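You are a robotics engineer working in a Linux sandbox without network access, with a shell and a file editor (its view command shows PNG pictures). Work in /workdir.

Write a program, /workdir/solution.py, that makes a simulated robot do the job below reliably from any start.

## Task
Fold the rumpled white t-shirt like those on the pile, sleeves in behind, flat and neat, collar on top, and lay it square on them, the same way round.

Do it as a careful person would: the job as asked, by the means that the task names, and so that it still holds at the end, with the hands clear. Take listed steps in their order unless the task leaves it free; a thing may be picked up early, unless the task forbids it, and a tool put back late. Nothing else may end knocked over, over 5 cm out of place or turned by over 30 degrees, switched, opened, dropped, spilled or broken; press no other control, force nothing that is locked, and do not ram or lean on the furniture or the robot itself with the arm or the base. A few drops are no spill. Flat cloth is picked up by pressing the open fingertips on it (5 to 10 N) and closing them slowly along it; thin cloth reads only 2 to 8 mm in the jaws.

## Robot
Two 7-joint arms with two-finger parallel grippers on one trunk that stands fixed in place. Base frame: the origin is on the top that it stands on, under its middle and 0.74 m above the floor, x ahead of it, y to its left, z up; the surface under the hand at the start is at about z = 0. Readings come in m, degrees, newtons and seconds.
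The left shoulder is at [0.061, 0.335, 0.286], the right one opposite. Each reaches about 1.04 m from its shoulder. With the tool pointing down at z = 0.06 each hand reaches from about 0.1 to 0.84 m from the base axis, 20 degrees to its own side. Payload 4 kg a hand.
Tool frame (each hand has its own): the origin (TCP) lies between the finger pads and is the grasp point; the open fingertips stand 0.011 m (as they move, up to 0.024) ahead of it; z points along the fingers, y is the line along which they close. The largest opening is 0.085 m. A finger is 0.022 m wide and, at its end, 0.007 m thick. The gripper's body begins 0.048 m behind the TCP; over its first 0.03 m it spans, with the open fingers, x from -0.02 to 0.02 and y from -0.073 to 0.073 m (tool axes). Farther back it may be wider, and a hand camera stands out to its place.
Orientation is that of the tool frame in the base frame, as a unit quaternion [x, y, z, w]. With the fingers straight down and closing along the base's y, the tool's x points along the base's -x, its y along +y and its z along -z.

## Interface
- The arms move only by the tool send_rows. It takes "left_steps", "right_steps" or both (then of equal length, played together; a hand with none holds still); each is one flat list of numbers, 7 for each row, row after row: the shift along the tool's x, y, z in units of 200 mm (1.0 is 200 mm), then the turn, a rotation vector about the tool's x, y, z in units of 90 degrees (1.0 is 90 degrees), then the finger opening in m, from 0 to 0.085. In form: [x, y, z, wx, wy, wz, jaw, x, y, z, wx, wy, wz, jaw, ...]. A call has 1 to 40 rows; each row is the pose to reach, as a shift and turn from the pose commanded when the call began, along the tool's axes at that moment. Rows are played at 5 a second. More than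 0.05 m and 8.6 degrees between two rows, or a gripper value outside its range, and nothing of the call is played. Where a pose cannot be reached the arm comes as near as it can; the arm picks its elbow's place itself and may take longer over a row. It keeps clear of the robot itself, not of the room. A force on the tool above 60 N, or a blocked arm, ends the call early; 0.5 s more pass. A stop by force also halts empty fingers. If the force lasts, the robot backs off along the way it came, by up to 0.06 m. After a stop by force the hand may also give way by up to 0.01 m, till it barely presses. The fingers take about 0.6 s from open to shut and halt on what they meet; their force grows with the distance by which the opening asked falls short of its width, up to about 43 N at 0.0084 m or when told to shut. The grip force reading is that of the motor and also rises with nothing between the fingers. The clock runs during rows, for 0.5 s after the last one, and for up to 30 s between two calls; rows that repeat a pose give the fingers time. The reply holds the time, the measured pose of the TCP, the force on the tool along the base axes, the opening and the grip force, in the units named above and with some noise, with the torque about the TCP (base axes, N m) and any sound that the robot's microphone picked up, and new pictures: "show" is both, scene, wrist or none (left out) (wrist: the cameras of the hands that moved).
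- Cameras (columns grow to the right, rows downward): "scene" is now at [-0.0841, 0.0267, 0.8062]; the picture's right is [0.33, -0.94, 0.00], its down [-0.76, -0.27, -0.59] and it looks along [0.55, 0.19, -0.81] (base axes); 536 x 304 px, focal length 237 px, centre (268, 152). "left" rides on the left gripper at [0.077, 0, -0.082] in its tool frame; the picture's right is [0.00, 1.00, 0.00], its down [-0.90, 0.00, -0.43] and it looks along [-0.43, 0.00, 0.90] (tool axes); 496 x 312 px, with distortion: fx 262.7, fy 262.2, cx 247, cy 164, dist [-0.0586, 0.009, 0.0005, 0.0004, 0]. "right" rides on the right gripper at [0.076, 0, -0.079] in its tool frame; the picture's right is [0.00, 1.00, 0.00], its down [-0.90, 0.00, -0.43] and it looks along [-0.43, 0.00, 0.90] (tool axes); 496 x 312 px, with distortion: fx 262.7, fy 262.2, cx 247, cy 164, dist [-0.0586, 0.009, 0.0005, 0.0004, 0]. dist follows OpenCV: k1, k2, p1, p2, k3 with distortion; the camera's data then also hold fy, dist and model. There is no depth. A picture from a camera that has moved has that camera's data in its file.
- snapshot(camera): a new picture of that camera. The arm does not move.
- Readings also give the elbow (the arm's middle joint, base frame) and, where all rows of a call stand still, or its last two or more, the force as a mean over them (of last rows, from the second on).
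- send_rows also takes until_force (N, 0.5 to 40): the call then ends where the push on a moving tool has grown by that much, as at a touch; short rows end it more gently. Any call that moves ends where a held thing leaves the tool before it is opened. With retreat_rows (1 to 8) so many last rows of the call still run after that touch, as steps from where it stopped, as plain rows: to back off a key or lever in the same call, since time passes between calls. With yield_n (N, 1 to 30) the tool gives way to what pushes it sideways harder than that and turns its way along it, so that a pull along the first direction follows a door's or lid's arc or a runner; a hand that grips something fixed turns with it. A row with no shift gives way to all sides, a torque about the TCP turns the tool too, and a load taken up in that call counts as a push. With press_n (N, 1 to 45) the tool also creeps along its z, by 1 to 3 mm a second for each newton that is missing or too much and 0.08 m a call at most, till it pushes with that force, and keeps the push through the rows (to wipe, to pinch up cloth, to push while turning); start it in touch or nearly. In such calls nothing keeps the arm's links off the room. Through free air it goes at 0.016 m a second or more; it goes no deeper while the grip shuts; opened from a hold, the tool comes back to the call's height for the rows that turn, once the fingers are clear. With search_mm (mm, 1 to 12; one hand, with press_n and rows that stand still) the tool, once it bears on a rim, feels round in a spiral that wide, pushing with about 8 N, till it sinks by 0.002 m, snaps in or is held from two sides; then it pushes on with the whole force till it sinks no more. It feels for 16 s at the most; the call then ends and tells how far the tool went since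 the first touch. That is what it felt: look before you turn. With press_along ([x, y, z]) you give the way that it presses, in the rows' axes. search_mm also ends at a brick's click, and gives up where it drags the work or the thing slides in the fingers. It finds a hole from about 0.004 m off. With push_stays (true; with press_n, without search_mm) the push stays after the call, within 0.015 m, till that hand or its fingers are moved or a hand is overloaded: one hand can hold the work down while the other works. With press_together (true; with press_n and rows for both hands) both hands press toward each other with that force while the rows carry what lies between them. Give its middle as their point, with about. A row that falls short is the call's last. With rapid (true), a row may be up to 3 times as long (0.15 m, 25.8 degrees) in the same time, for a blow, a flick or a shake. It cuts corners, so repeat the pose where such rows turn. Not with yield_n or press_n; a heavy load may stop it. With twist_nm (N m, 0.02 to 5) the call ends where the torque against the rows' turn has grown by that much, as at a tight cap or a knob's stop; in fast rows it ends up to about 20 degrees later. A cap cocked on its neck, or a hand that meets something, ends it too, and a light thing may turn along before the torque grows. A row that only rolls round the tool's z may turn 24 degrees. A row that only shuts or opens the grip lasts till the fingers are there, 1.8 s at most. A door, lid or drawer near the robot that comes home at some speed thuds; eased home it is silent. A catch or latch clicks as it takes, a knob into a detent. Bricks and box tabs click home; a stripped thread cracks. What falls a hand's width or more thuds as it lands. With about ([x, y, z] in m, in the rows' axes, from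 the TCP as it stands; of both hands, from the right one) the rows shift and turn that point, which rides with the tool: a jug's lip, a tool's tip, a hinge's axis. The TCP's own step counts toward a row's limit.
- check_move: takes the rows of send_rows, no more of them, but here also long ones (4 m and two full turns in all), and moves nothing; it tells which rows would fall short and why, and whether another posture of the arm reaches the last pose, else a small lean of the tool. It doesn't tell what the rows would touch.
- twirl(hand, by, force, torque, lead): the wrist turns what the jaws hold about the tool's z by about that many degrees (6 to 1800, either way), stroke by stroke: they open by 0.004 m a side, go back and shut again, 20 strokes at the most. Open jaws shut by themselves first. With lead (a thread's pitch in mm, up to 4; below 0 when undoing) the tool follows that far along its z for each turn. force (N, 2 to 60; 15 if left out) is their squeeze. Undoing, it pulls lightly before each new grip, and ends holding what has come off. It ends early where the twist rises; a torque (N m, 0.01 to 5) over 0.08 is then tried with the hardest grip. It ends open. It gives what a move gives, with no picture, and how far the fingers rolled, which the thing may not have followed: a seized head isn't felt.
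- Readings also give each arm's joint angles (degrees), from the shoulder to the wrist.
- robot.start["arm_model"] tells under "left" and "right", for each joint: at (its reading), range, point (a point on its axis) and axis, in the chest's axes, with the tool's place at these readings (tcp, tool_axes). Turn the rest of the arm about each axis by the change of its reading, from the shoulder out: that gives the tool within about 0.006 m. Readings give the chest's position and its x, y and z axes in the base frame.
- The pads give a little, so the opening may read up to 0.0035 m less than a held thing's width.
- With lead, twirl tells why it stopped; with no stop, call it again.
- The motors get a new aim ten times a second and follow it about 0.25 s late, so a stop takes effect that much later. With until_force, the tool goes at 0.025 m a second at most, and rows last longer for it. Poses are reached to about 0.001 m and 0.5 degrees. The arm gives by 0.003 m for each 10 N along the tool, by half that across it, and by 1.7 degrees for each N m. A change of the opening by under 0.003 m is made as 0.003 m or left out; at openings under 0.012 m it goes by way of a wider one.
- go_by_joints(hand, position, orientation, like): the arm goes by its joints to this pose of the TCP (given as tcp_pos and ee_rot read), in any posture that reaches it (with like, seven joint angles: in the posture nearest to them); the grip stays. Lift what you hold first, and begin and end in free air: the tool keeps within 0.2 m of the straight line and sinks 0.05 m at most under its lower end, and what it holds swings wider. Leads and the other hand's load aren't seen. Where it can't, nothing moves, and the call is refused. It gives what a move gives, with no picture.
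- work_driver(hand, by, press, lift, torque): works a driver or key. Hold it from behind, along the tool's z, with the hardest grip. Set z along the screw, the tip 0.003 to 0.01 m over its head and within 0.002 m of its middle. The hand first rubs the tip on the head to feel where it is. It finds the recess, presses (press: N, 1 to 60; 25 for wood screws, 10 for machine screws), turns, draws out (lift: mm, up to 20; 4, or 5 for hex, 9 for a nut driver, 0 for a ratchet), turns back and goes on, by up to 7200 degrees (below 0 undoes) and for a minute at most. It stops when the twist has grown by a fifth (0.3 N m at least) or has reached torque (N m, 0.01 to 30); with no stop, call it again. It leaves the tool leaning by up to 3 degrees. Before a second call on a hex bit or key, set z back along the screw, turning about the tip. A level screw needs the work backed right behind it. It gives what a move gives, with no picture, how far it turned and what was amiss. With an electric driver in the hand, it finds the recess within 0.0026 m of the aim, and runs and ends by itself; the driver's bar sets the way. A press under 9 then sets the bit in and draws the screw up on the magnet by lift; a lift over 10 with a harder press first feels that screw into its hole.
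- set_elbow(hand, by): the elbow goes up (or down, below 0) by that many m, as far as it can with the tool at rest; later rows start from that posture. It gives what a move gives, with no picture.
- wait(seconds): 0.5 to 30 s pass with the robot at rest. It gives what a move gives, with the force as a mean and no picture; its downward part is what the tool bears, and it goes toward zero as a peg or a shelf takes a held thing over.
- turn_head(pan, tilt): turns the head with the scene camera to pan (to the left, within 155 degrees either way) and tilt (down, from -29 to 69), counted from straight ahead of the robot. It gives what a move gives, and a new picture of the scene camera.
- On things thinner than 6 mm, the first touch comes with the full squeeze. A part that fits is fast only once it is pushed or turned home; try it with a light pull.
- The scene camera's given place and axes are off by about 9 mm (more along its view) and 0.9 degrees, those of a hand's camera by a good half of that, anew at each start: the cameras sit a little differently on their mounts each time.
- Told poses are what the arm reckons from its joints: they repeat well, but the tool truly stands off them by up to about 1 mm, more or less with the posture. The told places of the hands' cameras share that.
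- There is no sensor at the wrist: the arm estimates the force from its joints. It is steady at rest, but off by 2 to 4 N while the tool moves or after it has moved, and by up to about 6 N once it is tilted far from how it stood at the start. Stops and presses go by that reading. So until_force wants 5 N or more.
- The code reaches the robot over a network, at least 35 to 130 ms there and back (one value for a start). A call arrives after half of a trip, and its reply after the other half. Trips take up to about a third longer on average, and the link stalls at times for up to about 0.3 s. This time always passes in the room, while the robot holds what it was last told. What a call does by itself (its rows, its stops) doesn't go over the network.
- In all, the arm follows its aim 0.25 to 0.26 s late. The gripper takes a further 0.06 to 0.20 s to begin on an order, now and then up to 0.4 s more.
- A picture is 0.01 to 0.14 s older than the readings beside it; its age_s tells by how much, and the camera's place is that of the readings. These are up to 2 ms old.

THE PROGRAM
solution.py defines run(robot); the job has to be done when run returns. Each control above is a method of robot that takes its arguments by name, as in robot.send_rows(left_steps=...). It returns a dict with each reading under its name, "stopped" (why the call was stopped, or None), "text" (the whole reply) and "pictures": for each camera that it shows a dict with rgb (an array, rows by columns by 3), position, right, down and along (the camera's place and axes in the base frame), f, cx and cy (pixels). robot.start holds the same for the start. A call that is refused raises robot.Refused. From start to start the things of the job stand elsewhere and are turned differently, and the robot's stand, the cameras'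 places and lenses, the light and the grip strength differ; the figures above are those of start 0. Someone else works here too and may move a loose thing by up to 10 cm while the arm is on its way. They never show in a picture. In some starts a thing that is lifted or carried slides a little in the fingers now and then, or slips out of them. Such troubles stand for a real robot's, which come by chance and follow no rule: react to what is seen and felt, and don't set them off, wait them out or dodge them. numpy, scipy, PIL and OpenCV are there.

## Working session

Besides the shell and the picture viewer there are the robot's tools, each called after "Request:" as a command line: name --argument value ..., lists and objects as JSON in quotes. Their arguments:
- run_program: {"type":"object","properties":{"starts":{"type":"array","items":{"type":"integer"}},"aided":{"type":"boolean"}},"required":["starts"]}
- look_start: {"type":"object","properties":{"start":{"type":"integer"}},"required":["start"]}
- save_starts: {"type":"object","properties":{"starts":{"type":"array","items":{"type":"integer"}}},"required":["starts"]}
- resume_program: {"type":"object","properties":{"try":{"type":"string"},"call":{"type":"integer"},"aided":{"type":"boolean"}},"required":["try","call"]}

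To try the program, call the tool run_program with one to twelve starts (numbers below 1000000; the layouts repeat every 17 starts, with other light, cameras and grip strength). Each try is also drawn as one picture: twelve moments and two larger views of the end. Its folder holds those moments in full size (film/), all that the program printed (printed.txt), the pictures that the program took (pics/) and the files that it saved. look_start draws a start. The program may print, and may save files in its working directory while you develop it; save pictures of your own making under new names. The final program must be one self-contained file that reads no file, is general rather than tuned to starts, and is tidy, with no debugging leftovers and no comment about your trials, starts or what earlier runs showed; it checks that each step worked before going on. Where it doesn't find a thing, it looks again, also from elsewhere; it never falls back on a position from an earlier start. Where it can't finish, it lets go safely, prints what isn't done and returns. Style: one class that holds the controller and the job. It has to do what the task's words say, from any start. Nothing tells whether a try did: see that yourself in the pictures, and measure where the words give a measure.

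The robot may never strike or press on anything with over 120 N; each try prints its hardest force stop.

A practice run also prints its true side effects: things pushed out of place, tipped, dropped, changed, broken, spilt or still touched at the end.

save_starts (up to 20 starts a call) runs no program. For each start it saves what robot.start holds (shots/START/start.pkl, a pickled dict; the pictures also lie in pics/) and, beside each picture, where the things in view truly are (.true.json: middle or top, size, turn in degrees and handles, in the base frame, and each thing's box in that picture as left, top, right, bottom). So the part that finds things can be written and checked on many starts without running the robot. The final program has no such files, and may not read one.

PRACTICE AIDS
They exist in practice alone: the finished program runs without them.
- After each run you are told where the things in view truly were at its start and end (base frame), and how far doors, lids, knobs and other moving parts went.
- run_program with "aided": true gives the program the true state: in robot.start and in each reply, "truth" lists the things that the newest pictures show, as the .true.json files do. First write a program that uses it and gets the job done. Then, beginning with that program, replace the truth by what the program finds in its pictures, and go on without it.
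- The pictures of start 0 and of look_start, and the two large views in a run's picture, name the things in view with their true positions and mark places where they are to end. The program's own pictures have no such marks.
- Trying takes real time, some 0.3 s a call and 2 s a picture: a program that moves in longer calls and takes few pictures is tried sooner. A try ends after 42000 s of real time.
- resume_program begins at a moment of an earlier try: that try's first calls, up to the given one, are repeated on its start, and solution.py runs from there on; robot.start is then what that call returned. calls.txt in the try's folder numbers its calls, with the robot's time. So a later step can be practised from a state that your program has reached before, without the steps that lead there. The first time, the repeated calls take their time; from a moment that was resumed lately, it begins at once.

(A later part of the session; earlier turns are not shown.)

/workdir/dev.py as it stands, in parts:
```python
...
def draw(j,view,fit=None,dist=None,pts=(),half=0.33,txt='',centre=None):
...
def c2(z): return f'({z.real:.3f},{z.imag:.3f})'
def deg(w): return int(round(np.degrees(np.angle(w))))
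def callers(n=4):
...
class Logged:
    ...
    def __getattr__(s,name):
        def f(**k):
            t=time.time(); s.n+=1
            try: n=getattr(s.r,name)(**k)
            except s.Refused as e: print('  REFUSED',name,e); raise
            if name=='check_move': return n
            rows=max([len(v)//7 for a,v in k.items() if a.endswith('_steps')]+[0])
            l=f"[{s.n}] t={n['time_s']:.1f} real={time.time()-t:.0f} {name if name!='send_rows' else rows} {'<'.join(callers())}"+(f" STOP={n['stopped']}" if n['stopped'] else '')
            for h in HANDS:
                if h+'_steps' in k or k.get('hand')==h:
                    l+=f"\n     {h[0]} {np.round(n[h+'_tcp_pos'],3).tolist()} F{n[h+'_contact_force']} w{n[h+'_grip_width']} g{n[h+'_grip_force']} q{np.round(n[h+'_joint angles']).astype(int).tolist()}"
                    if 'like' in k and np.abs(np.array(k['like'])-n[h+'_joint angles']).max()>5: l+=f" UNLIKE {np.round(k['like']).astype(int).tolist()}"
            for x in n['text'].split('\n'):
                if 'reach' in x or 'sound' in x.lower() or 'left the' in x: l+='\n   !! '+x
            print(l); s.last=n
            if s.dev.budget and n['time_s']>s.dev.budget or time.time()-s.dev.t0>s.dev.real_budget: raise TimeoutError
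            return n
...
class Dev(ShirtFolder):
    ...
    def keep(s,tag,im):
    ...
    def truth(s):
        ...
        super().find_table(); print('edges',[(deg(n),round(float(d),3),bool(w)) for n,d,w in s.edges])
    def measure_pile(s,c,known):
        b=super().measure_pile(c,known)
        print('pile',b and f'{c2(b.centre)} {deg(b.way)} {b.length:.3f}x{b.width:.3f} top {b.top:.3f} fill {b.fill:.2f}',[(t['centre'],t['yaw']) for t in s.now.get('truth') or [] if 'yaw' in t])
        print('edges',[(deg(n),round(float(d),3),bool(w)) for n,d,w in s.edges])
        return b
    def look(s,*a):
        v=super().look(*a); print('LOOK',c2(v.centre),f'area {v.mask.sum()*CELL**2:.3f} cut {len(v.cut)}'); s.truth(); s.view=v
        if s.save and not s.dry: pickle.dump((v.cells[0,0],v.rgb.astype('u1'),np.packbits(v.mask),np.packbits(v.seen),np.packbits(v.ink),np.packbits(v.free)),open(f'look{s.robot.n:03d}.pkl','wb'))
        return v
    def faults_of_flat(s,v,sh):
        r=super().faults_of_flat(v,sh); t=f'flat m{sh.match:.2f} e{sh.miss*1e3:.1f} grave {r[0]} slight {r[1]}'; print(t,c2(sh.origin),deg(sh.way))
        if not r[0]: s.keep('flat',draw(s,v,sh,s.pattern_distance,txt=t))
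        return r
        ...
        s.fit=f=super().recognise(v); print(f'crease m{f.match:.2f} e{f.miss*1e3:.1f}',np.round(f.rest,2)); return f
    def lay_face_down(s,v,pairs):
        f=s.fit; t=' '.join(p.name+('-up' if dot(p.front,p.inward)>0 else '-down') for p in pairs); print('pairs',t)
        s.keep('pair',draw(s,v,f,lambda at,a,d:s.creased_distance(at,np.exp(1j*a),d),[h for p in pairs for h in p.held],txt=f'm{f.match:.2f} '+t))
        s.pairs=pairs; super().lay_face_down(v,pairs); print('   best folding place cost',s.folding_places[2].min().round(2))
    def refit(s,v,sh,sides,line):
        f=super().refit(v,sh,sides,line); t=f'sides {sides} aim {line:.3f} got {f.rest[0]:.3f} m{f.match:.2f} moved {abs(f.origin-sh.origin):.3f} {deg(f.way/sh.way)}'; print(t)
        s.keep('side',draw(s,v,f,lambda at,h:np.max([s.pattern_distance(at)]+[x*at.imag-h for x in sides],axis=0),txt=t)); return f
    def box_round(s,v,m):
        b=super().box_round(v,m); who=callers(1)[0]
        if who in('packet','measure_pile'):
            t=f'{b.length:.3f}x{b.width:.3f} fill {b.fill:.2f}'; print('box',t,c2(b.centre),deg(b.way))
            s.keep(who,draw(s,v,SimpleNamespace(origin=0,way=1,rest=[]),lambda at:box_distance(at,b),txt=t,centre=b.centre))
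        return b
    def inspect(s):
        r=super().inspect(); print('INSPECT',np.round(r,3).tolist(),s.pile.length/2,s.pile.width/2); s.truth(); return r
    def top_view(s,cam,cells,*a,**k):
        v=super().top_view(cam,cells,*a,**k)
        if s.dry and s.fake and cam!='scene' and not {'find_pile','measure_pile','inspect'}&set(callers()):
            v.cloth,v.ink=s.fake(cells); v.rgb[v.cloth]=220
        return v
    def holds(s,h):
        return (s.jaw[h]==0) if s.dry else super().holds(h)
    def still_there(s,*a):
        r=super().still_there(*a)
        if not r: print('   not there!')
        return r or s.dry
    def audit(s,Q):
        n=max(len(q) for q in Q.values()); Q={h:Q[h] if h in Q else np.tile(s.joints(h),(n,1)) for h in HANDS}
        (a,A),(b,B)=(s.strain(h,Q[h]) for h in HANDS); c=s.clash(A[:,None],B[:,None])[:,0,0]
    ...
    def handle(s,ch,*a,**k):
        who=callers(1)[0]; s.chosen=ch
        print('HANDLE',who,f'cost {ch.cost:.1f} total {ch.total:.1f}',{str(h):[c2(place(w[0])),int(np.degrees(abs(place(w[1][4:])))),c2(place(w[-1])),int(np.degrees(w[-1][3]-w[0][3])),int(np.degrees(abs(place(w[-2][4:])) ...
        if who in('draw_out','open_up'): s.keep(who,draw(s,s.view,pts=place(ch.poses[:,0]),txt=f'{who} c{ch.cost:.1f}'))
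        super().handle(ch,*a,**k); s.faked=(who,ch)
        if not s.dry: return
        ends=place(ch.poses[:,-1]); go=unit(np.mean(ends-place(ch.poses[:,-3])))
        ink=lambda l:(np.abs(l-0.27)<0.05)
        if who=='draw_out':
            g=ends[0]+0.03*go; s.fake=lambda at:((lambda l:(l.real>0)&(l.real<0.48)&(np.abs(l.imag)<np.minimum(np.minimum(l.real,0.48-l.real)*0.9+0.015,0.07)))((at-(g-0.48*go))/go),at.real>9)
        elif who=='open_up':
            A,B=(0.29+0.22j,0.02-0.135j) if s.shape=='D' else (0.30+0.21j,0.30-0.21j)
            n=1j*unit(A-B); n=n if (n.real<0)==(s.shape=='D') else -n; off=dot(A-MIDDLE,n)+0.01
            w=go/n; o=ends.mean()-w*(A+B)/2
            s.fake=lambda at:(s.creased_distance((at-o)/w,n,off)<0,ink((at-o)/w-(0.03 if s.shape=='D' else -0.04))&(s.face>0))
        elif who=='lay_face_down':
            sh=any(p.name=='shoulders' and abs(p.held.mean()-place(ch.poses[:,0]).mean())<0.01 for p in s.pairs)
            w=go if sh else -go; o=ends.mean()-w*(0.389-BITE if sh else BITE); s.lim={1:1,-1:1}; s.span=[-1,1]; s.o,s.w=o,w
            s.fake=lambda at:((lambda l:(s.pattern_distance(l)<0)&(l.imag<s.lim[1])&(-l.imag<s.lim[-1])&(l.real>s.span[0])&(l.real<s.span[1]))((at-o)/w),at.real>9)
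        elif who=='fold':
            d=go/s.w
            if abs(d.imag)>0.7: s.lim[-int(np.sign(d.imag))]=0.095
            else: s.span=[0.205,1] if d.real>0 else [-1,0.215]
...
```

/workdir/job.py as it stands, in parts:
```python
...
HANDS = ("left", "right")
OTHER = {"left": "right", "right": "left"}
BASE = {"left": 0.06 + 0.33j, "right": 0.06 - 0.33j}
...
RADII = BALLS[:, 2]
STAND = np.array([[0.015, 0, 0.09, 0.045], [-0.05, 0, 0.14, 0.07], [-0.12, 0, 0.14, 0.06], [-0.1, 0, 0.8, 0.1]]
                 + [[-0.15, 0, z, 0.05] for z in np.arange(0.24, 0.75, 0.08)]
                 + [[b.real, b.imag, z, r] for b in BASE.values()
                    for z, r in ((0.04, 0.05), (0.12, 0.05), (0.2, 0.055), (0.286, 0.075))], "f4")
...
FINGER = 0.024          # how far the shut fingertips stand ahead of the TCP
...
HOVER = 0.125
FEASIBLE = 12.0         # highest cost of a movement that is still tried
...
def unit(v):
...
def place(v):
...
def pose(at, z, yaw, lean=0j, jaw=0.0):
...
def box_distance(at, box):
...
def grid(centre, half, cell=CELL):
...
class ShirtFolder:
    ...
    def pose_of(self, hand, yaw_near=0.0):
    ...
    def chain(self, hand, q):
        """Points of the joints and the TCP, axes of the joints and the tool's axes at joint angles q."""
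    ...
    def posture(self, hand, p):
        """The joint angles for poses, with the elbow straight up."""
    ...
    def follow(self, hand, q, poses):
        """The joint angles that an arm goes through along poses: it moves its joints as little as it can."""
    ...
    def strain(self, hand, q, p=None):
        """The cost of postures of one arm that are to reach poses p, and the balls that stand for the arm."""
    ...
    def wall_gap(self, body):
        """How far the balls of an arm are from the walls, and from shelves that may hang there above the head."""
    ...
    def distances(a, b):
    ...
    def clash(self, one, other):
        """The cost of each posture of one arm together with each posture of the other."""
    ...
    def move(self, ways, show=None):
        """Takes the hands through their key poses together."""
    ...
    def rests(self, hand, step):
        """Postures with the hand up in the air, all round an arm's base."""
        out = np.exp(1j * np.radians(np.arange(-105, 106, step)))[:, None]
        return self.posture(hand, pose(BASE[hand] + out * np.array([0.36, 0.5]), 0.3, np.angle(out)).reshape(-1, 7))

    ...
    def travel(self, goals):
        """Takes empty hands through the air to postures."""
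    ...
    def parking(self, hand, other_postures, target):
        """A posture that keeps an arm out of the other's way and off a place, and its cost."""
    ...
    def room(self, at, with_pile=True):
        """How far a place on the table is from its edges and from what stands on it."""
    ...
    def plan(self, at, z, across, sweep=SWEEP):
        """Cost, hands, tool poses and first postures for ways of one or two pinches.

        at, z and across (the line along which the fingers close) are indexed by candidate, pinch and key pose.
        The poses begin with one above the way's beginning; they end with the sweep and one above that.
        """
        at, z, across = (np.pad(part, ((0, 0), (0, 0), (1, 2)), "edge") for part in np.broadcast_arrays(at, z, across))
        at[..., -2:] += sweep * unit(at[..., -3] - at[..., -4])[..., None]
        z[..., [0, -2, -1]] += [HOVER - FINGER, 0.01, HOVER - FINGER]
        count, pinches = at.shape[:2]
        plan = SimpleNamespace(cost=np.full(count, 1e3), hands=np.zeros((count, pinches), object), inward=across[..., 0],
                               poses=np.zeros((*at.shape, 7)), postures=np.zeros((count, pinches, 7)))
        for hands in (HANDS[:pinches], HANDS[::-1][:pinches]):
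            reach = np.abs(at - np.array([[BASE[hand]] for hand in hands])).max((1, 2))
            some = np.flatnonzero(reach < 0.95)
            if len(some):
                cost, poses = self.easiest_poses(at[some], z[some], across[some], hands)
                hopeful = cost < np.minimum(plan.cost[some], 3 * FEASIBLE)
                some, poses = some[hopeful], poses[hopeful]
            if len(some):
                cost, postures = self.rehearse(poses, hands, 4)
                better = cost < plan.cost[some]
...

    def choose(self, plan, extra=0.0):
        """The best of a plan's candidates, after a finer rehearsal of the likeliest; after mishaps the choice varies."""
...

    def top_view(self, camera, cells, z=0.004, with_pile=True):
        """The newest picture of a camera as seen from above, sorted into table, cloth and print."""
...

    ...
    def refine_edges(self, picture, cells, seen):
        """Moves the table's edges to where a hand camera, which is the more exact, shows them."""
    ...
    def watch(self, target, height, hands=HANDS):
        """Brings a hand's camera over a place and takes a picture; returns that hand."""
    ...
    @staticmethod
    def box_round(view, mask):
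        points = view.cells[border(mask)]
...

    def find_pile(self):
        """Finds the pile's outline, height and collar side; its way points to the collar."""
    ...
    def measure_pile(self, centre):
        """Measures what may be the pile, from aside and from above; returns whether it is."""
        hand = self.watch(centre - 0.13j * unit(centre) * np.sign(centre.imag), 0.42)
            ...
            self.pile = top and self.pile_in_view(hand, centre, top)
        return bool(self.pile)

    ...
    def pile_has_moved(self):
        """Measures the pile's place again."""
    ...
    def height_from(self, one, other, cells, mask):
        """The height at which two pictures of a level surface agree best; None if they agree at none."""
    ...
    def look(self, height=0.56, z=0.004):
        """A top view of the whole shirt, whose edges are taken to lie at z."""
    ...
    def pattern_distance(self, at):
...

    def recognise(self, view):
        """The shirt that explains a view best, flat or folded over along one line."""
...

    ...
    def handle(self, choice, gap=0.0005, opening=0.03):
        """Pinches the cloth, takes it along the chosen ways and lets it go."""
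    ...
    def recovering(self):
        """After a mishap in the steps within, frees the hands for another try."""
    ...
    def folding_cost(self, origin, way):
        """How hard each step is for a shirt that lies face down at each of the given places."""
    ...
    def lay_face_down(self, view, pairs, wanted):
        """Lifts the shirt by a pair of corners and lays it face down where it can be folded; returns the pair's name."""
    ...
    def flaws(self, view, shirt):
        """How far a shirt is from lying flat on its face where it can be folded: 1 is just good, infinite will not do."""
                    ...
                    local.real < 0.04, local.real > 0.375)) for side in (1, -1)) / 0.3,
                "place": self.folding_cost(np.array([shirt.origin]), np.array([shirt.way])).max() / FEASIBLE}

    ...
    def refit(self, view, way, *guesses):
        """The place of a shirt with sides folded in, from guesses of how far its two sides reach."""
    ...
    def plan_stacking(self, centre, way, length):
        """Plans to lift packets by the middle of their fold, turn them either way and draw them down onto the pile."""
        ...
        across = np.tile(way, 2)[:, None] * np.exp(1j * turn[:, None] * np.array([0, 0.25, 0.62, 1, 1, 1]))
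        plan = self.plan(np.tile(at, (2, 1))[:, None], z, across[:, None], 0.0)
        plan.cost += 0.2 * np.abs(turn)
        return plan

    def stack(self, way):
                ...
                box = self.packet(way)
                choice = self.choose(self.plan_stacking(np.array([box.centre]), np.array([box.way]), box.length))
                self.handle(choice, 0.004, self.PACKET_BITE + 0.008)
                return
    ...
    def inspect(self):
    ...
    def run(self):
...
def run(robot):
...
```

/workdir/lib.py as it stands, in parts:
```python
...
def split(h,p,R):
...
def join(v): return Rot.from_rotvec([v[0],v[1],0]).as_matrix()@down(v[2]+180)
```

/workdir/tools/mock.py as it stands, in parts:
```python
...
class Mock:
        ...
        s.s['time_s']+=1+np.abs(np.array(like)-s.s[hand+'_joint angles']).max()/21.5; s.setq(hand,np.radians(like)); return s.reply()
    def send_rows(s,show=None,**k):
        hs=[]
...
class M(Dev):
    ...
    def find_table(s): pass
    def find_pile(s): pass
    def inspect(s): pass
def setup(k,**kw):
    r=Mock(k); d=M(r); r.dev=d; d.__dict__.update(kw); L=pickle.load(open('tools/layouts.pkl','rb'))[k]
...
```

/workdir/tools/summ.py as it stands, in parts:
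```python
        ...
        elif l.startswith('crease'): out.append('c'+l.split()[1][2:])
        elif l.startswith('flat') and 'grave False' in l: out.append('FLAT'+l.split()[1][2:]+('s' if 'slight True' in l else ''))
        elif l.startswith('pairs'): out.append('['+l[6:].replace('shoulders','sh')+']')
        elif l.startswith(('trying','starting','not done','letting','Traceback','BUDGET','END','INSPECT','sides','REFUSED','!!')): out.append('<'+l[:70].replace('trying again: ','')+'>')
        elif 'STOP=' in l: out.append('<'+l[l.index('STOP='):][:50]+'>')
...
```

```bash
cd /workdir; cat > /tmp/e.py <<'E'
class Ed:
    def __init__(s,f): s.f=f; s.s=open(f).read()
    def rep(s,a,b,n=1):
        assert s.s.count(a)>=1,a
        assert n is None or s.s.count(a)==n,(s.s.count(a),a)
        s.s=s.s.replace(a,b)
    def between(s,a,b,new):
        i=s.s.index(a); j=s.s.index(b,i); s.s=s.s[:i]+new+s.s[j:]
    def save(s): open(s.f,'w').write(s.s)
E
cp /tmp/e.py tools/e.py; cat > /tmp/ed2.py <<'E'
import sys; sys.path.insert(0,'tools'); from e import Ed
e=Ed('job.py')
e.rep("        z[..., [0, -2, -1]] += [HOVER - FINGER, 0.01, HOVER - FINGER]\n","        z[..., [0, -2, -1]] = np.minimum(z[..., [0, -2, -1]] + [HOVER - FINGER, 0.01, HOVER - FINGER], 0.2)\n")
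e.rep('''        plan = self.plan(np.tile(at, (2, 1))[:, None], z, across[:, None], 0.0)
        plan.cost += 0.2 * np.abs(turn)
        return plan
''','''        return self.plan(np.tile(at, (2, 1))[:, None], z, across[:, None], 0.0)
''')
e.rep('''                choice = self.choose(self.plan_stacking(np.array([box.centre]), np.array([box.way]), box.length))
                self.handle(choice, 0.004''','''                plan = self.plan_stacking(np.array([box.centre]), np.array([box.way]), box.length)
                self.handle(self.choose(plan, np.array([0, 0.5])), 0.004''')
e.rep('''"place": self.folding_cost(np.array([shirt.origin]), np.array([shirt.way])).max() / FEASIBLE}''','''"place": (self.folding_cost(np.array([shirt.origin]), np.array([shirt.way])).max() / FEASIBLE) ** 2}''')
e.between('''        """Measures what may be the pile''','''        return bool(self.pile)''','''        """Measures what may be the pile, from above and from aside; returns whether it is."""
        hand = self.watch(centre, 0.42)
        box, above = self.pile_in_view(hand, centre, 0.04), self.now["pictures"][hand]
        if box:
            aside = centre + 1j * unit(centre - BASE[hand]) * np.array([0.13, -0.13])
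            self.watch(aside[np.abs(aside - 0.4).argmin()], 0.42, [hand])
            cells = grid(box.centre, 0.15)
            top = self.height_from(above, self.now["pictures"][hand], cells, box_distance(cells, box) < -0.025)
            self.pile = top and self.pile_in_view(self.watch(box.centre, 0.42, [hand]), box.centre, top)
''')
e.save()
e=Ed('dev.py')
e.rep("if name=='check_move': return n","""if name=='check_move':
                if 'every row' not in n['text']: print('  CHECK',n['text'][:300])
                return n""")
e.between("    def measure_pile(s,c,known):","    def look(s,*a):",'''    def refine_edges(s,*a):
        old=list(s.edges); super().refine_edges(*a)
        if any(abs(x[1]-y[1])>0.004 for x,y in zip(old,s.edges)): print('edges',[(deg(n),round(float(d),3),bool(w)) for n,d,w in s.edges])
    def pile_in_view(s,*a):
        b=super().pile_in_view(*a)
        print('pile',b and f'{c2(b.centre)} {deg(b.way)} {b.length:.3f}x{b.width:.3f} top {b.top:.3f} fill {b.fill:.2f}',[(t['centre'],t['yaw']) for t in s.now.get('truth') or [] if 'yaw' in t])
        return b
''')
e.between("    def faults_of_flat","    def recognise",'''    def flaws(s,v,sh):
        r=super().flaws(v,sh); t=f'flat m{sh.match:.2f} e{sh.miss*1e3:.1f} '+' '.join(f'{k[:3]}{x:.1f}' for k,x in r.items()); print(t,c2(sh.origin),deg(sh.way))
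        if 'shape' not in r: s.keep('flat',draw(s,v,sh,s.pattern_distance,txt=t))
        return r
''')
e.rep("def lay_face_down(s,v,pairs):","def lay_face_down(s,v,pairs,wanted):")
e.rep("super().lay_face_down(v,pairs); print('   best folding place cost',s.folding_places[2].min().round(2))","r=super().lay_face_down(v,pairs,wanted); print('laid by',r,'drag',0.13 if s.chosen.index>=len(s.folding_places[0])//2 else 0.065,'best folding place cost',s.folding_places[2].min().round(2)); return r")
e.between("    def refit(s,v,sh,sides,line):","    def box_round",'''    def refit(s,v,way,*g):
        f=super().refit(v,way,*g); t=f'sides {np.round(f.rest,3)} m{f.match:.2f} {deg(f.way/way)}'; print(t,c2(f.origin))
        s.keep('side',draw(s,v,f,lambda at,a,b:np.max([s.pattern_distance(at),at.imag-a,-at.imag-b],axis=0),txt=t)); return f
''')
e.rep("if who in('packet','measure_pile'):","if who in('packet',):")
e.between("    def inspect(s):","    def top_view",'''    def inspect(s):
        r=super().inspect(); print('INSPECT',np.round(r,3).tolist(),s.pile.length/2,s.pile.width/2); s.truth()
        if s.dry: return r
        s.shoot('top'); c=s.pile.centre; h=min(HANDS,key=lambda h:abs(place(s.pose_of(h))-c)); out=unit(c-BASE[h])
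        for i,(off,z) in enumerate(((0,0.3),(0.2j,0.3),(-0.2j,0.3))):
            with s.recovering():
                if s.room(c+off*out,False)>-0.15: s.watch(c+off*out,z,[h]); s.shoot(f'side{i}')
        with s.recovering():
            e=pose(c-out*0.3,0.17,np.angle(out),out*np.radians(72),0.085); q=s.follow(h,s.posture(h,e),np.array([e,e]))[-1]
            if s.strain(h,q,e)[0]<6: s.travel({h:q,OTHER[h]:s.parking(OTHER[h],q[None],c)[0]}); s.move({h:[s.pose_of(h)]},'wrist'); s.shoot('low')
            s.watch(c,0.42,[h])
        return r
    def shoot(s,tag):
        for h,p in s.now['pictures'].items(): s.keep('end_'+tag,np.asarray(p['rgb'])); pickle.dump((dict(p),vars(s.pile)),open(f'v{s.pic:02d}_end_{tag}.pkl','wb'))
''')
e.rep("{'find_pile','measure_pile','inspect'}","{'find_pile','measure_pile','inspect','pile_in_view','check_walls'}")
e.rep("end=place(ch.poses[:,-1])" if 0 else "ends=place(ch.poses[:,-1]); go=unit(np.mean(ends-place(ch.poses[:,-3])))","ends=place(ch.poses[:,-3]); go=unit(np.mean(ends-place(ch.poses[:,-4])))")
e.rep("c2(place(w[-1])),int(np.degrees(w[-1][3]-w[0][3])),int(np.degrees(abs(place(w[-2][4:]))))","c2(place(w[-3])),int(np.degrees(w[-1][3]-w[0][3])),int(np.degrees(abs(place(w[-3][4:]))))")
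e.rep("s.lim[-int(np.sign(d.imag))]=0.095","s.lim[-int(np.sign(d.imag))]=0.093")
e.save()
e=Ed('tools/mock.py')
e.rep("    def send_rows(s,show=None,**k):","    def check_move(s,**k):\n        assert all(len(v)<=280 for v in k.values()); return {'text':'every row is in reach'}\n    def send_rows(s,show=None,**k):")
e.rep("    def find_pile(s): pass\n","    def find_pile(s): pass\n    def pile_has_moved(s): s.watch(s.pile.centre,0.42); return False\n")
e.save()
e=Ed('tools/summ.py')
e.rep("elif l.startswith('flat') and 'grave False' in l: out.append('FLAT'+l.split()[1][2:]+('s' if 'slight True' in l else ''))","elif l.startswith('flat') and 'sha' not in l: out.append('FLAT('+' '.join(l.split()[3:7])+')')\n        elif l.startswith('laid by'): out.append(l.split()[2][:3]+l.split()[4][1:])\n        elif l.startswith('box'): out.append('<'+l[:26]+'>')")
e.rep("'REFUSED','!!'","'REFUSED','!!','CHECK'")
e.save()
e=Ed('tools/rp.py')
e.rep("re.search(r'^pile \\((\\S+),(\\S+)\\) (\\S+) (\\S+)x(\\S+) top (\\S+)',log,re.M).groups()","re.findall(r'^pile \\((\\S+),(\\S+)\\) (\\S+) (\\S+)x(\\S+) top (\\S+)',log,re.M)[-1]")
e.save()
E
python /tmp/ed2.py; (time python tools/mock.py 0,4 "[('D',1)]") 2>&1 | tail -30 & (time python tools/mock.py 7,3 "[('Y',-1)]") 2>&1 | tail -30; wait
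```

```text
costs [('draw', '0.3'), ('open', '0.6'), ('lay_', '4.0'), ('lay_', '5.8'), ('fold', '0.0'), ('fold', '0.0'), ('fold', '3.2'), ('stac', '0.4')]
== 0 D 1 cpu 34 sim 297 active 77 carries 8 max 30.8
      audit ['travel', 'watch', 'look']: left 0.0@0 right 0.0@0 clash 30.8@7 of 25
costs [('draw', '1.7'), ('open', '8.5'), ('lay_', '7.2'), ('lay_', '11.9'), ('lay_', '7.8'), ('fold', '7.5'), ('fold', '2.5'), ('fold', '5.5'), ('stac', '0.0')]
== 4 D 1 cpu 36 sim 345 active 91 carries 9 max 10.2
      audit ['handle', 'open_up', 'spread_out']: left 9.2@24 right 0.9@7 clash 0.0@0 of 38
      audit ['go', 'pinch', 'handle']: left 7.2@2 right 0.0@0 clash 0.0@0 of 11
      audit ['handle', 'lay_face_down', 'spread_out']: left 5.9@39 right 10.2@11 clash 0.2@4 of 52
      audit ['go', 'pinch', 'handle']: left 7.1@3 right 2.5@7 clash 0.0@0 of 10

real	1m12.019s
user	1m1.281s
sys	0m8.239s
      audit ['travel', 'watch', 'look']: left 0.0@0 right 0.0@0 clash 30.9@17 of 25
   trying again: the arms cannot do that where the shirt lies
      audit ['travel', 'watch', 'look']: left 0.0@0 right 0.0@0 clash 30.9@7 of 25
   trying again: the arms cannot do that where the shirt lies
   trying again: the arms cannot do that where the shirt lies
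      audit ['travel', 'watch', 'look']: left 0.0@0 right 0.0@0 clash 30.9@17 of 25
      audit ['travel', 'watch', 'look']: left 0.0@0 right 0.0@0 clash 30.9@7 of 25
      audit ['travel', 'watch', 'look']: left 0.0@0 right 0.0@0 clash 30.9@17 of 25
   trying again: the arms cannot do that where the shirt lies
      audit ['travel', 'watch', 'look']: left 0.2@0 right 0.0@0 clash 30.9@12 of 25
   trying again: the arms cannot do that where the shirt lies
   trying again: the arms cannot do that where the shirt lies
      audit ['travel', 'approach', 'handle']: left 0.0@0 right 7.8@24 clash 0.0@0 of 25
      audit ['travel', 'approach', 'handle']: left 0.0@0 right 7.8@0 clash 0.0@0 of 25
      audit ['approach', 'handle', 'draw_out']: left 0.0@0 right 7.8@0 clash 0.0@0 of 1
      audit ['go', 'pinch', 'handle']: left 0.4@9 right 7.8@0 clash 0.0@0 of 10
      audit ['handle', 'draw_out', 'spread_out']: left 0.2@18 right 7.8@0 clash 0.0@0 of 44
      audit ['travel', 'watch', 'look']: left 0.0@0 right 7.8@0 clash 0.0@0 of 25
      audit ['travel', 'watch', 'look']: left 0.0@0 right 7.8@0 clash 0.0@0 of 25
      audit ['travel', 'watch', 'look']: left 0.0@0 right 0.0@0 clash 30.9@17 of 25
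   trying again: the arms cannot do that where the shirt lies
      audit ['travel', 'watch', 'look']: left 0.2@0 right 0.0@0 clash 30.9@12 of 25
   trying again: the arms cannot do that where the shirt lies
   not done: the shirt could not be spread out flat
costs [('draw', '0.1'), ('open', '1.5'), ('lay_', '4.1'), ('fold', '0.4'), ('fold', '0.0'), ('fold', '1.6'), ('stac', '3.4')]
== 3 Y -1 cpu 20 sim 244 active 62 carries 7 max 4.1

real	1m42.239s
user	1m28.459s
sys	0m11.974s
```

```bash
cd /workdir; grep -B6 -A8 "clash 30" view/mock0D1.txt | cut -c1-200; grep "HANDLE\|laid by\|flat m\|pairs" view/mock0D1.txt view/mock7Y-1.txt view/mock4D1.txt| cut -c1-250
```

```text
[82] t=231.2 real=0 go_by_joints travel<watch<look<fold_sides
     l [0.152, -0.018, 0.3] F[0.0, 0.0, 0.0] w0.03 g30 q[75, 8, 0, 99, 0, 73, 0]
[83] t=236.8 real=0 go_by_joints travel<watch<look<fold_sides
     r [0.388, 0.099, 0.457] F[0.0, 0.0, 0.0] w0.03 g30 q[52, 18, 0, 60, 0, 83, 0]
[84] t=237.6 real=0 1 move<watch<look<fold_sides
     r [0.388, 0.099, 0.457] F[0.0, 0.0, 0.0] w0.085 g30 q[52, 18, 0, 60, 0, 83, 0]
   audit ['travel', 'watch', 'look']: left 0.0@0 right 0.0@0 clash 30.8@7 of 25
[85] t=239.2 real=0 go_by_joints travel<watch<look<fold_sides
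     r [0.413, 0.025, 0.3] F[0.0, 0.0, 0.0] w0.085 g30 q[45, 27, 0, 73, 0, 81, 0]
[86] t=245.8 real=0 go_by_joints travel<watch<look<fold_sides
     l [0.316, 0.584, 0.3] F[0.0, 0.0, 0.0] w0.03 g30 q[-45, 8, 0, 99, 0, 73, 0]
[87] t=248.6 real=0 go_by_joints travel<watch<look<fold_sides
     r [0.09, 0.029, 0.3] F[0.0, 0.0, 0.0] w0.085 g30 q[85, 8, 0, 99, 0, 73, 0]
[88] t=253.8 real=0 go_by_joints travel<watch<look<fold_sides
     l [0.429, -0.044, 0.457] F[0.0, 0.0, 0.0] w0.03 g30 q[45, 16, 0, 63, 0, 82, 0]
view/mock0D1.txt:flat m0.29 e11.4 shainf (0.742,0.222) 146
view/mock0D1.txt:HANDLE draw_out cost 0.3 total -2.1 {'left': ['(0.379,0.222)', 0, '(0.362,0.318)', -129, 0]}
view/mock0D1.txt:HANDLE open_up cost 0.6 total 1.0 {'left': ['(0.361,0.312)', 0, '(0.603,0.160)', -29, 0], 'right': ['(0.307,-0.093)', 0, '(0.355,-0.163)', -29, 0]}
view/mock0D1.txt:flat m0.74 e5.4 shainf (0.634,0.039) 180
view/mock0D1.txt:pairs shoulders-up
view/mock0D1.txt:HANDLE lay_face_down cost 4.0 total 13.9 {'right': ['(0.275,-0.084)', 0, '(0.151,0.034)', -127, 0], 'left': ['(0.276,0.166)', 11, '(0.355,-0.123)', -127, 0]}
view/mock0D1.txt:laid by shoulders drag 0.065 best folding place cost 2.34
view/mock0D1.txt:flat m1.00 e1.0 ple0.0 cor0.0 end0.0 pla0.0 (0.470,0.238) -128
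view/mock0D1.txt:pairs shoulders-down hem-down
view/mock0D1.txt:HANDLE lay_face_down cost 5.8 total 7.3 {'right': ['(0.559,0.132)', 0, '(0.415,-0.116)', -97, 0], 'left': ['(0.344,0.296)', 11, '(0.611,0.080)', -97, 0]}
view/mock0D1.txt:laid by hem drag 0.065 best folding place cost 2.34
view/mock0D1.txt:flat m1.00 e0.7 ple0.0 cor0.0 end0.0 pla0.0 (0.536,-0.041) 135
view/mock0D1.txt:HANDLE fold cost 0.0 total 0.0 {'right': ['(0.420,-0.105)', 0, '(0.474,-0.051)', 0, 0], 'left': ['(0.179,0.028)', 0, '(0.341,0.190)', 0, 0]}
view/mock0D1.txt:HANDLE fold cost 0.0 total 0.0 {'right': ['(0.601,0.075)', 0, '(0.551,0.025)', 0, 0], 'left': ['(0.469,0.317)', 0, '(0.308,0.156)', 0, 0]}
view/mock0D1.txt:HANDLE fold cost 3.2 total 3.2 {'left': ['(0.562,0.030)', 0, '(0.331,0.260)', 0, 11], 'right': ['(0.465,-0.067)', 22, '(0.235,0.164)', 0, 22]}
view/mock0D1.txt:HANDLE stack cost 0.4 total 0.4 {'left': ['(0.372,0.123)', 0, '(0.441,0.727)', 2, 0]}
view/mock7Y-1.txt:flat m0.38 e11.9 shainf (0.272,0.787) -55
view/mock7Y-1.txt:HANDLE draw_out cost 0.5 total -1.9 {'left': ['(0.278,0.571)', 0, '(0.133,-0.047)', 62, 0]}
view/mock7Y-1.txt:HANDLE open_up cost 2.6 total 4.0 {'right': ['(0.138,-0.044)', 0, '(0.306,-0.131)', 15, 0], 'left': ['(0.494,0.157)', 0, '(0.596,0.159)', 15, 0]}
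view/mock7Y-1.txt:flat m0.76 e5.8 shainf (0.239,0.226) -45
view/mock7Y-1.txt:pairs hem-down
view/mock7Y-1.txt:HANDLE lay_face_down cost 18.0 total 126.9 {'left': ['(0.356,0.300)', 0, '(0.501,0.188)', -82, 0], 'right': ['(0.165,0.109)', 0, '(0.281,0.358)', -82, 11]}
view/mock7Y-1.txt:flat m0.76 e5.9 shainf (0.239,0.226) -45
view/mock7Y-1.txt:pairs hem-down
view/mock7Y-1.txt:HANDLE lay_face_down cost 18.0 total 126.6 {'left': ['(0.357,0.299)', 0, '(0.501,0.188)', -82, 0], 'right': ['(0.166,0.108)', 0, '(0.281,0.358)', -82, 11]}
view/mock7Y-1.txt:flat m0.76 e5.8 shainf (0.239,0.226) -45
view/mock7Y-1.txt:pairs hem-down
view/mock7Y-1.txt:HANDLE lay_face_down cost 18.0 total 125.2 {'left': ['(0.356,0.300)', 0, '(0.501,0.188)', -82, 0], 'right': ['(0.165,0.109)', 0, '(0.281,0.358)', -82, 11]}
view/mock7Y-1.txt:flat m0.76 e5.8 shainf (0.239,0.226) -45
view/mock7Y-1.txt:HANDLE draw_out cost 1.3 total -5.1 {'left': ['(0.310,-0.094)', 0, '(0.298,-0.108)', 103, 0]}
view/mock7Y-1.txt:HANDLE open_up cost 9.5 total 10.9 {'right': ['(0.299,-0.102)', 0, '(0.307,-0.130)', -37, 0], 'left': ['(0.353,0.303)', 0, '(0.595,0.158)', -37, 22]}
view/mock7Y-1.txt:flat m0.76 e5.8 shainf (0.239,0.226) -45
view/mock7Y-1.txt:pairs hem-down
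view/mock7Y-1.txt:HANDLE lay_face_down cost 18.0 total 126.9 {'left': ['(0.356,0.300)', 0, '(0.501,0.188)', -82, 0], 'right': ['(0.165,0.109)', 0, '(0.281,0.358)', -82, 11]}
view/mock7Y-1.txt:flat m0.76 e5.9 shainf (0.239,0.226) -45
view/mock7Y-1.txt:pairs hem-down
view/mock7Y-1.txt:HANDLE lay_face_down cost 18.0 total 127.0 {'left': ['(0.357,0.299)', 0, '(0.501,0.188)', -82, 0], 'right': ['(0.166,0.108)', 0, '(0.281,0.358)', -82, 11]}
view/mock7Y-1.txt:flat m0.76 e5.9 shainf (0.239,0.226) -45
view/mock7Y-1.txt:pairs hem-down
view/mock7Y-1.txt:HANDLE lay_face_down cost 18.0 total 124.4 {'left': ['(0.356,0.300)', 0, '(0.501,0.188)', -82, 0], 'right': ['(0.165,0.109)', 0, '(0.281,0.358)', -82, 11]}
view/mock7Y-1.txt:flat m0.76 e5.9 shainf (0.239,0.226) -45
view/mock7Y-1.txt:HANDLE draw_out cost 1.2 total -4.0 {'left': ['(0.284,-0.122)', 0, '(0.298,-0.108)', -50, 0]}
view/mock7Y-1.txt:HANDLE open_up cost 9.5 total 10.9 {'right': ['(0.299,-0.102)', 0, '(0.307,-0.130)', -37, 0], 'left': ['(0.353,0.303)', 0, '(0.595,0.158)', -37, 22]}
view/mock7Y-1.txt:flat m0.76 e5.8 shainf (0.239,0.226) -45
view/mock7Y-1.txt:pairs hem-down
view/mock7Y-1.txt:HANDLE lay_face_down cost 18.0 total 126.9 {'left': ['(0.356,0.300)', 0, '(0.501,0.188)', -82, 0], 'right': ['(0.165,0.109)', 0, '(0.281,0.358)', -82, 11]}
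view/mock7Y-1.txt:flat m0.76 e5.9 shainf (0.239,0.226) -45
view/mock7Y-1.txt:pairs hem-down
view/mock7Y-1.txt:HANDLE lay_face_down cost 18.0 total 125.8 {'left': ['(0.357,0.299)', 0, '(0.501,0.188)', -82, 0], 'right': ['(0.166,0.108)', 0, '(0.281,0.358)', -82, 11]}
view/mock7Y-1.txt:flat m0.76 e5.9 shainf (0.239,0.226) -45
view/mock7Y-1.txt:pairs hem-down
view/mock7Y-1.txt:HANDLE lay_face_down cost 18.0 total 127.9 {'left': ['(0.356,0.300)', 0, '(0.501,0.188)', -82, 0], 'right': ['(0.165,0.109)', 0, '(0.281,0.358)', -82, 11]}
view/mock7Y-1.txt:flat m0.76 e5.9 shainf (0.239,0.226) -45
view/mock7Y-1.txt:HANDLE draw_out cost 1.2 total -4.9 {'left': ['(0.345,0.301)', 11, '(0.345,-0.065)', -161, 0]}
view/mock7Y-1.txt:HANDLE open_up cost 4.3 total 5.7 {'right': ['(0.345,-0.057)', 0, '(0.307,-0.130)', -45, 0], 'left': ['(0.342,0.350)', 11, '(0.595,0.158)', -45, 22]}
view/mock7Y-1.txt:flat m0.76 e5.8 shainf (0.239,0.226) -45
view/mock7Y-1.txt:pairs hem-down
view/mock7Y-1.txt:HANDLE lay_face_down cost 18.0 total 126.9 {'left': ['(0.356,0.300)', 0, '(0.501,0.188)', -82, 0], 'right': ['(0.165,0.109)', 0, '(0.281,0.358)', -82, 11]}
view/mock7Y-1.txt:flat m0.76 e5.9 shainf (0.239,0.226) -45
view/mock7Y-1.txt:pairs hem-down
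view/mock7Y-1.txt:HANDLE lay_face_down cost 18.0 total 126.7 {'left': ['(0.357,0.299)', 0, '(0.501,0.188)', -82, 0], 'right': ['(0.166,0.108)', 0, '(0.281,0.358)', -82, 11]}
view/mock7Y-1.txt:flat m0.76 e5.9 shainf (0.239,0.226) -45
view/mock7Y-1.txt:pairs hem-down
view/mock7Y-1.txt:HANDLE lay_face_down cost 18.0 total 126.4 {'left': ['(0.356,0.300)', 0, '(0.501,0.188)', -82, 0], 'right': ['(0.165,0.109)', 0, '(0.281,0.358)', -82, 11]}
view/mock7Y-1.txt:flat m0.76 e5.9 shainf (0.239,0.226) -45
view/mock7Y-1.txt:HANDLE draw_out cost 1.8 total -4.2 {'left': ['(0.598,0.153)', 11, '(0.552,0.183)', -70, 0]}
view/mock7Y-1.txt:HANDLE open_up cost 2.3 total 3.7 {'left': ['(0.545,0.182)', 0, '(0.595,0.158)', 30, 11], 'right': ['(0.150,0.078)', 0, '(0.307,-0.130)', 30, 0]}
view/mock7Y-1.txt:flat m0.76 e5.8 shainf (0.239,0.226) -45
view/mock7Y-1.txt:pairs hem-down
view/mock7Y-1.txt:HANDLE lay_face_down cost 18.0 total 126.9 {'left': ['(0.356,0.300)', 0, '(0.501,0.188)', -82, 0], 'right': ['(0.165,0.109)', 0, '(0.281,0.358)', -82, 11]}
view/mock7Y-1.txt:flat m0.76 e5.9 shainf (0.239,0.226) -45
view/mock7Y-1.txt:pairs hem-down
view/mock7Y-1.txt:HANDLE lay_face_down cost 18.0 total 126.0 {'left': ['(0.357,0.299)', 0, '(0.501,0.188)', -82, 0], 'right': ['(0.166,0.108)', 0, '(0.281,0.358)', -82, 11]}
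view/mock4D1.txt:flat m0.30 e11.5 shainf (0.473,-0.061) -146
view/mock4D1.txt:HANDLE draw_out cost 1.7 total 0.7 {'right': ['(0.237,-0.208)', 22, '(0.225,-0.455)', -32, 22]}
view/mock4D1.txt:HANDLE open_up cost 8.5 total 13.9 {'right': ['(0.225,-0.447)', 22, '(0.326,-0.366)', 67, 11], 'left': ['(0.222,-0.040)', 0, '(-0.050,-0.211)', 67, 0]}
view/mock4D1.txt:flat m0.81 e5.7 shainf (0.218,-0.428) 105
view/mock4D1.txt:pairs shoulders-up
view/mock4D1.txt:HANDLE lay_face_down cost 7.2 total 46.6 {'left': ['(0.006,-0.114)', 0, '(0.139,-0.239)', 0, 22], 'right': ['(0.247,-0.049)', 0, '(0.389,-0.172)', 0, 0]}
view/mock4D1.txt:laid by shoulders drag 0.065 best folding place cost 16.87
view/mock4D1.txt:flat m1.00 e1.1 ple0.0 cor0.0 end0.0 pla2.6 (0.172,0.139) -75
view/mock4D1.txt:pairs shoulders-down hem-down
view/mock4D1.txt:HANDLE lay_face_down cost 11.9 total 42.3 {'left': ['(0.310,0.144)', 11, '(0.015,-0.153)', 142, 0], 'right': ['(0.049,0.074)', 22, '(0.272,-0.259)', 142, 11]}
view/mock4D1.txt:laid by hem drag 0.065 best folding place cost 16.87
view/mock4D1.txt:flat m1.00 e1.0 ple0.0 cor0.0 end0.0 pla1.3 (0.131,-0.235) 68
view/mock4D1.txt:pairs shoulders-down hem-down
view/mock4D1.txt:HANDLE lay_face_down cost 7.8 total 23.8 {'right': ['(0.152,0.142)', 0, '(0.234,0.105)', -7, 0], 'left': ['(0.384,0.048)', 0, '(0.457,-0.024)', -7, 0]}
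view/mock4D1.txt:laid by shoulders drag 0.065 best folding place cost 16.87
view/mock4D1.txt:flat m1.00 e0.9 ple0.0 cor0.0 end0.0 pla0.3 (0.168,-0.268) 60
view/mock4D1.txt:HANDLE fold cost 7.5 total 7.5 {'right': ['(0.075,-0.175)', 22, '(0.141,-0.213)', 0, 22], 'left': ['(0.142,0.094)', 0, '(0.340,-0.021)', 0, 0]}
view/mock4D1.txt:HANDLE fold cost 2.5 total 2.5 {'right': ['(0.287,-0.300)', 22, '(0.239,-0.272)', 0, 22], 'left': ['(0.496,-0.110)', 0, '(0.299,0.004)', 0, 0]}
view/mock4D1.txt:HANDLE fold cost 5.5 total 5.5 {'right': ['(0.242,-0.276)', 22, '(0.404,0.006)', 0, 0], 'left': ['(0.123,-0.207)', 11, '(0.286,0.074)', 0, 11]}
view/mock4D1.txt:HANDLE stack cost 0.0 total 0.0 {'right': ['(0.283,-0.068)', 0, '(0.522,-0.219)', -11, 0]}
```

```bash
cd /workdir; cat > /tmp/ed3.py <<'E'
import sys; sys.path.insert(0,'tools'); from e import Ed
e=Ed('job.py')
e.rep("return self.posture(hand, pose(BASE[hand] + out * np.array([0.36, 0.5]), 0.3, np.angle(out)).reshape(-1, 7))",
"""poses = pose(BASE[hand] + out * np.array([0.29, 0.36, 0.5]), np.array([0.18, 0.3, 0.3]), np.angle(out))
        return self.posture(hand, poses.reshape(-1, 7))""")
e.save()
E
python /tmp/ed3.py; cat > tools/why.py <<'E'
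import sys; sys.path[:0]=['/workdir','/workdir/tools']
from mock import *
def why(d,ch):
    B=[]
    for h,keys,q0 in zip(ch.hands,ch.poses,ch.postures):
        way=between(keys,12); q=d.follow(h,q0,way); c,b=d.strain(h,q,way); B.append(b); i=c.argmax()
        P=d.chain(h,q)[0]
        print(' ',h,'max %.1f at key %.1f'%(c[i],i/12),'q',np.degrees(q[i]).round(),'at',way[i][:3].round(2),'wall',d.wall_gap(b)[i].round(3),'stand',(d.distances(b[i,5:],STAND[:,:3])-RADII[5:,None]-STAND[:,3]).min().round(3),'q2min',np.degrees(q[:,1]).min().round(),'other',np.abs(place(way)-BASE[OTHER[h]]).min().round(2),'lean',np.degrees(np.abs(place(keys[:,4:]))).round(),'c',c[::12].round(1))
    if len(B)==2: c=d.clash(B[0][:,None],B[1][:,None])[:,0,0]; print('  clash %.1f at key %.1f'%(c.max(),c.argmax()/12))
if __name__=='__main__':
    k=int(sys.argv[1]); r,d=setup(k,shape=sys.argv[2],face=int(sys.argv[3])); out=sys.stdout; n=[0]
    H=d.handle
    def handle(ch,*a,**kw):
        with contextlib.redirect_stdout(out):
            print(callers(1),'cost %.1f total %.1f'%(ch.cost,ch.total))
            if ch.cost>2.5: why(d,ch)
        n[0]+=1
        if n[0]>int(sys.argv[4]): sys.exit()
        return Dev.handle(d,ch,*a,**kw)
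    d.handle=handle
    with contextlib.redirect_stdout(io.StringIO()): d.run()
E
python tools/why.py 7 Y -1 3 > /tmp/a & python tools/why.py 0 D 1 7 >/tmp/b; wait; cat /tmp/a /tmp/b
```

```text
['draw_out'] cost 0.5 total -1.9
['open_up'] cost 2.6 total 4.0
  right max 2.4 at key 4.5 q [ 89.  14.  19. 112.  -6.  54.  69.] at [0.16 0.01 0.2 ] wall 0.047 stand 0.116 q2min 14.0 other 0.21 lean [11.  0. 28. 14.  0.  0.  0. 11. 22.] c [0.  1.5 2.2 0.  0.  0.  0.  0.  0. ]
  left max 0.0 at key 0.0 q [  22.   33.    0.   98.   -0.   49. -124.] at [0.49 0.16 0.12] wall 0.152 stand 0.306 q2min -3.0 other 0.65 lean [ 0.  0.  0.  0.  0.  0.  0. 11. 11.] c [0. 0. 0. 0. 0. 0. 0. 0. 0.]
  clash 0.0 at key 0.0
['lay_face_down'] cost 18.0 total 126.9
  left max 0.1 at key 1.0 q [  6.  33.   0. 134.  -0.  13. -50.] at [0.36 0.3  0.02] wall 0.259 stand 0.172 q2min -8.0 other 0.22 lean [ 0.  0. 16. 36. 36. 11.  0.  0. 11.] c [0.  0.1 0.  0.  0.  0.  0.  0.  0. ]
  right max 21.5 at key 3.6 q [97. -2.  4. 82. -1. 90. 61.] at [0.03 0.02 0.45] wall 0.021 stand -0.001 q2min -9.0 other 0.16 lean [ 0.  0.  0.  0. 16. 22. 11. 22. 22.] c [ 0.   0.   1.3  6.8 15.   0.   0.2  2.7  9. ]
  clash 0.5 at key 4.6
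['lay_face_down'] cost 18.0 total 126.9
  left max 0.1 at key 1.0 q [  6.  33.   0. 134.  -0.  13. -51.] at [0.36 0.3  0.02] wall 0.259 stand 0.172 q2min -8.0 other 0.22 lean [ 0.  0. 16. 36. 36. 11.  0.  0. 11.] c [0.  0.1 0.  0.  0.  0.  0.  0.  0. ]
  right max 21.4 at key 3.6 q [97. -2.  4. 82. -1. 90. 61.] at [0.03 0.02 0.45] wall 0.021 stand -0.001 q2min -9.0 other 0.16 lean [ 0.  0.  0.  0. 16. 22. 11. 22. 22.] c [ 0.   0.   1.3  6.8 15.   0.   0.2  2.7  9. ]
  clash 0.5 at key 4.6
['draw_out'] cost 0.3 total -2.1
['open_up'] cost 0.6 total 1.0
['lay_face_down'] cost 4.0 total 13.9
  right max 2.1 at key 1.6 q [ 54.  -6.   3. 126.  -1.  40.  18.] at [ 0.27 -0.06  0.26] wall 0.049 stand 0.195 q2min -20.0 other 0.25 lean [ 0.  0. 36. 16. 36.  0.  0.  0.  0.] c [0.  0.  0.2 0.  0.1 0.  0.  0.1 0. ]
  left max 3.8 at key 1.0 q [  40.   35.   -8.  132.   31.   25. -166.] at [0.28 0.17 0.02] wall 0.284 stand 0.159 q2min 11.0 other 0.33 lean [ 0. 11.  0. 16. 16.  0.  0.  0.  0.] c [0.  3.8 0.  0.  0.  0.  0.  0.  0. ]
  clash 3.7 at key 4.0
['lay_face_down'] cost 5.8 total 7.3
  right max 6.2 at key 2.0 q [ 14.   0. -27.  88.  -0.  56.  73.] at [ 0.43 -0.01  0.47] wall 0.036 stand 0.223 q2min 0.0 other 0.13 lean [ 0.  0. 36. 16. 16.  0.  0.  0.  0.] c [0.  0.  6.2 2.4 0.  0.  0.  0.9 0. ]
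  left max 0.0 at key 3.0 q [ 10.  -8.  12.  84.   2. 104. 103.] at [0.31 0.35 0.47] wall 0.331 stand 0.212 q2min -11.0 other 0.63 lean [ 0. 11.  0.  0.  0.  0.  0.  0.  0.] c [0. 0. 0. 0. 0. 0. 0. 0. 0.]
  clash 0.0 at key 1.2
['fold'] cost 0.0 total 0.0
['fold'] cost 0.0 total 0.0
['fold'] cost 3.2 total 3.2
  left max 0.0 at key 0.0 q [ 25.  49.  -0.  66. -11.  69. -66.] at [0.56 0.03 0.12] wall 0.102 stand 0.382 q2min 14.0 other 0.61 lean [11.  0. 11. 11. 11. 11. 22. 11.] c [0. 0. 0. 0. 0. 0. 0. 0.]
  right max 0.0 at key 0.0 q [ 29.  26.  -0. 118. -21.  16.  35.] at [ 0.47 -0.07  0.12] wall 0.071 stand 0.252 q2min 22.0 other 0.21 lean [22. 22. 22. 22. 22. 22. 11. 22.] c [0. 0. 0. 0. 0. 0. 0. 0.]
  clash 0.0 at key 6.0
['stack'] cost 0.4 total 0.4
```

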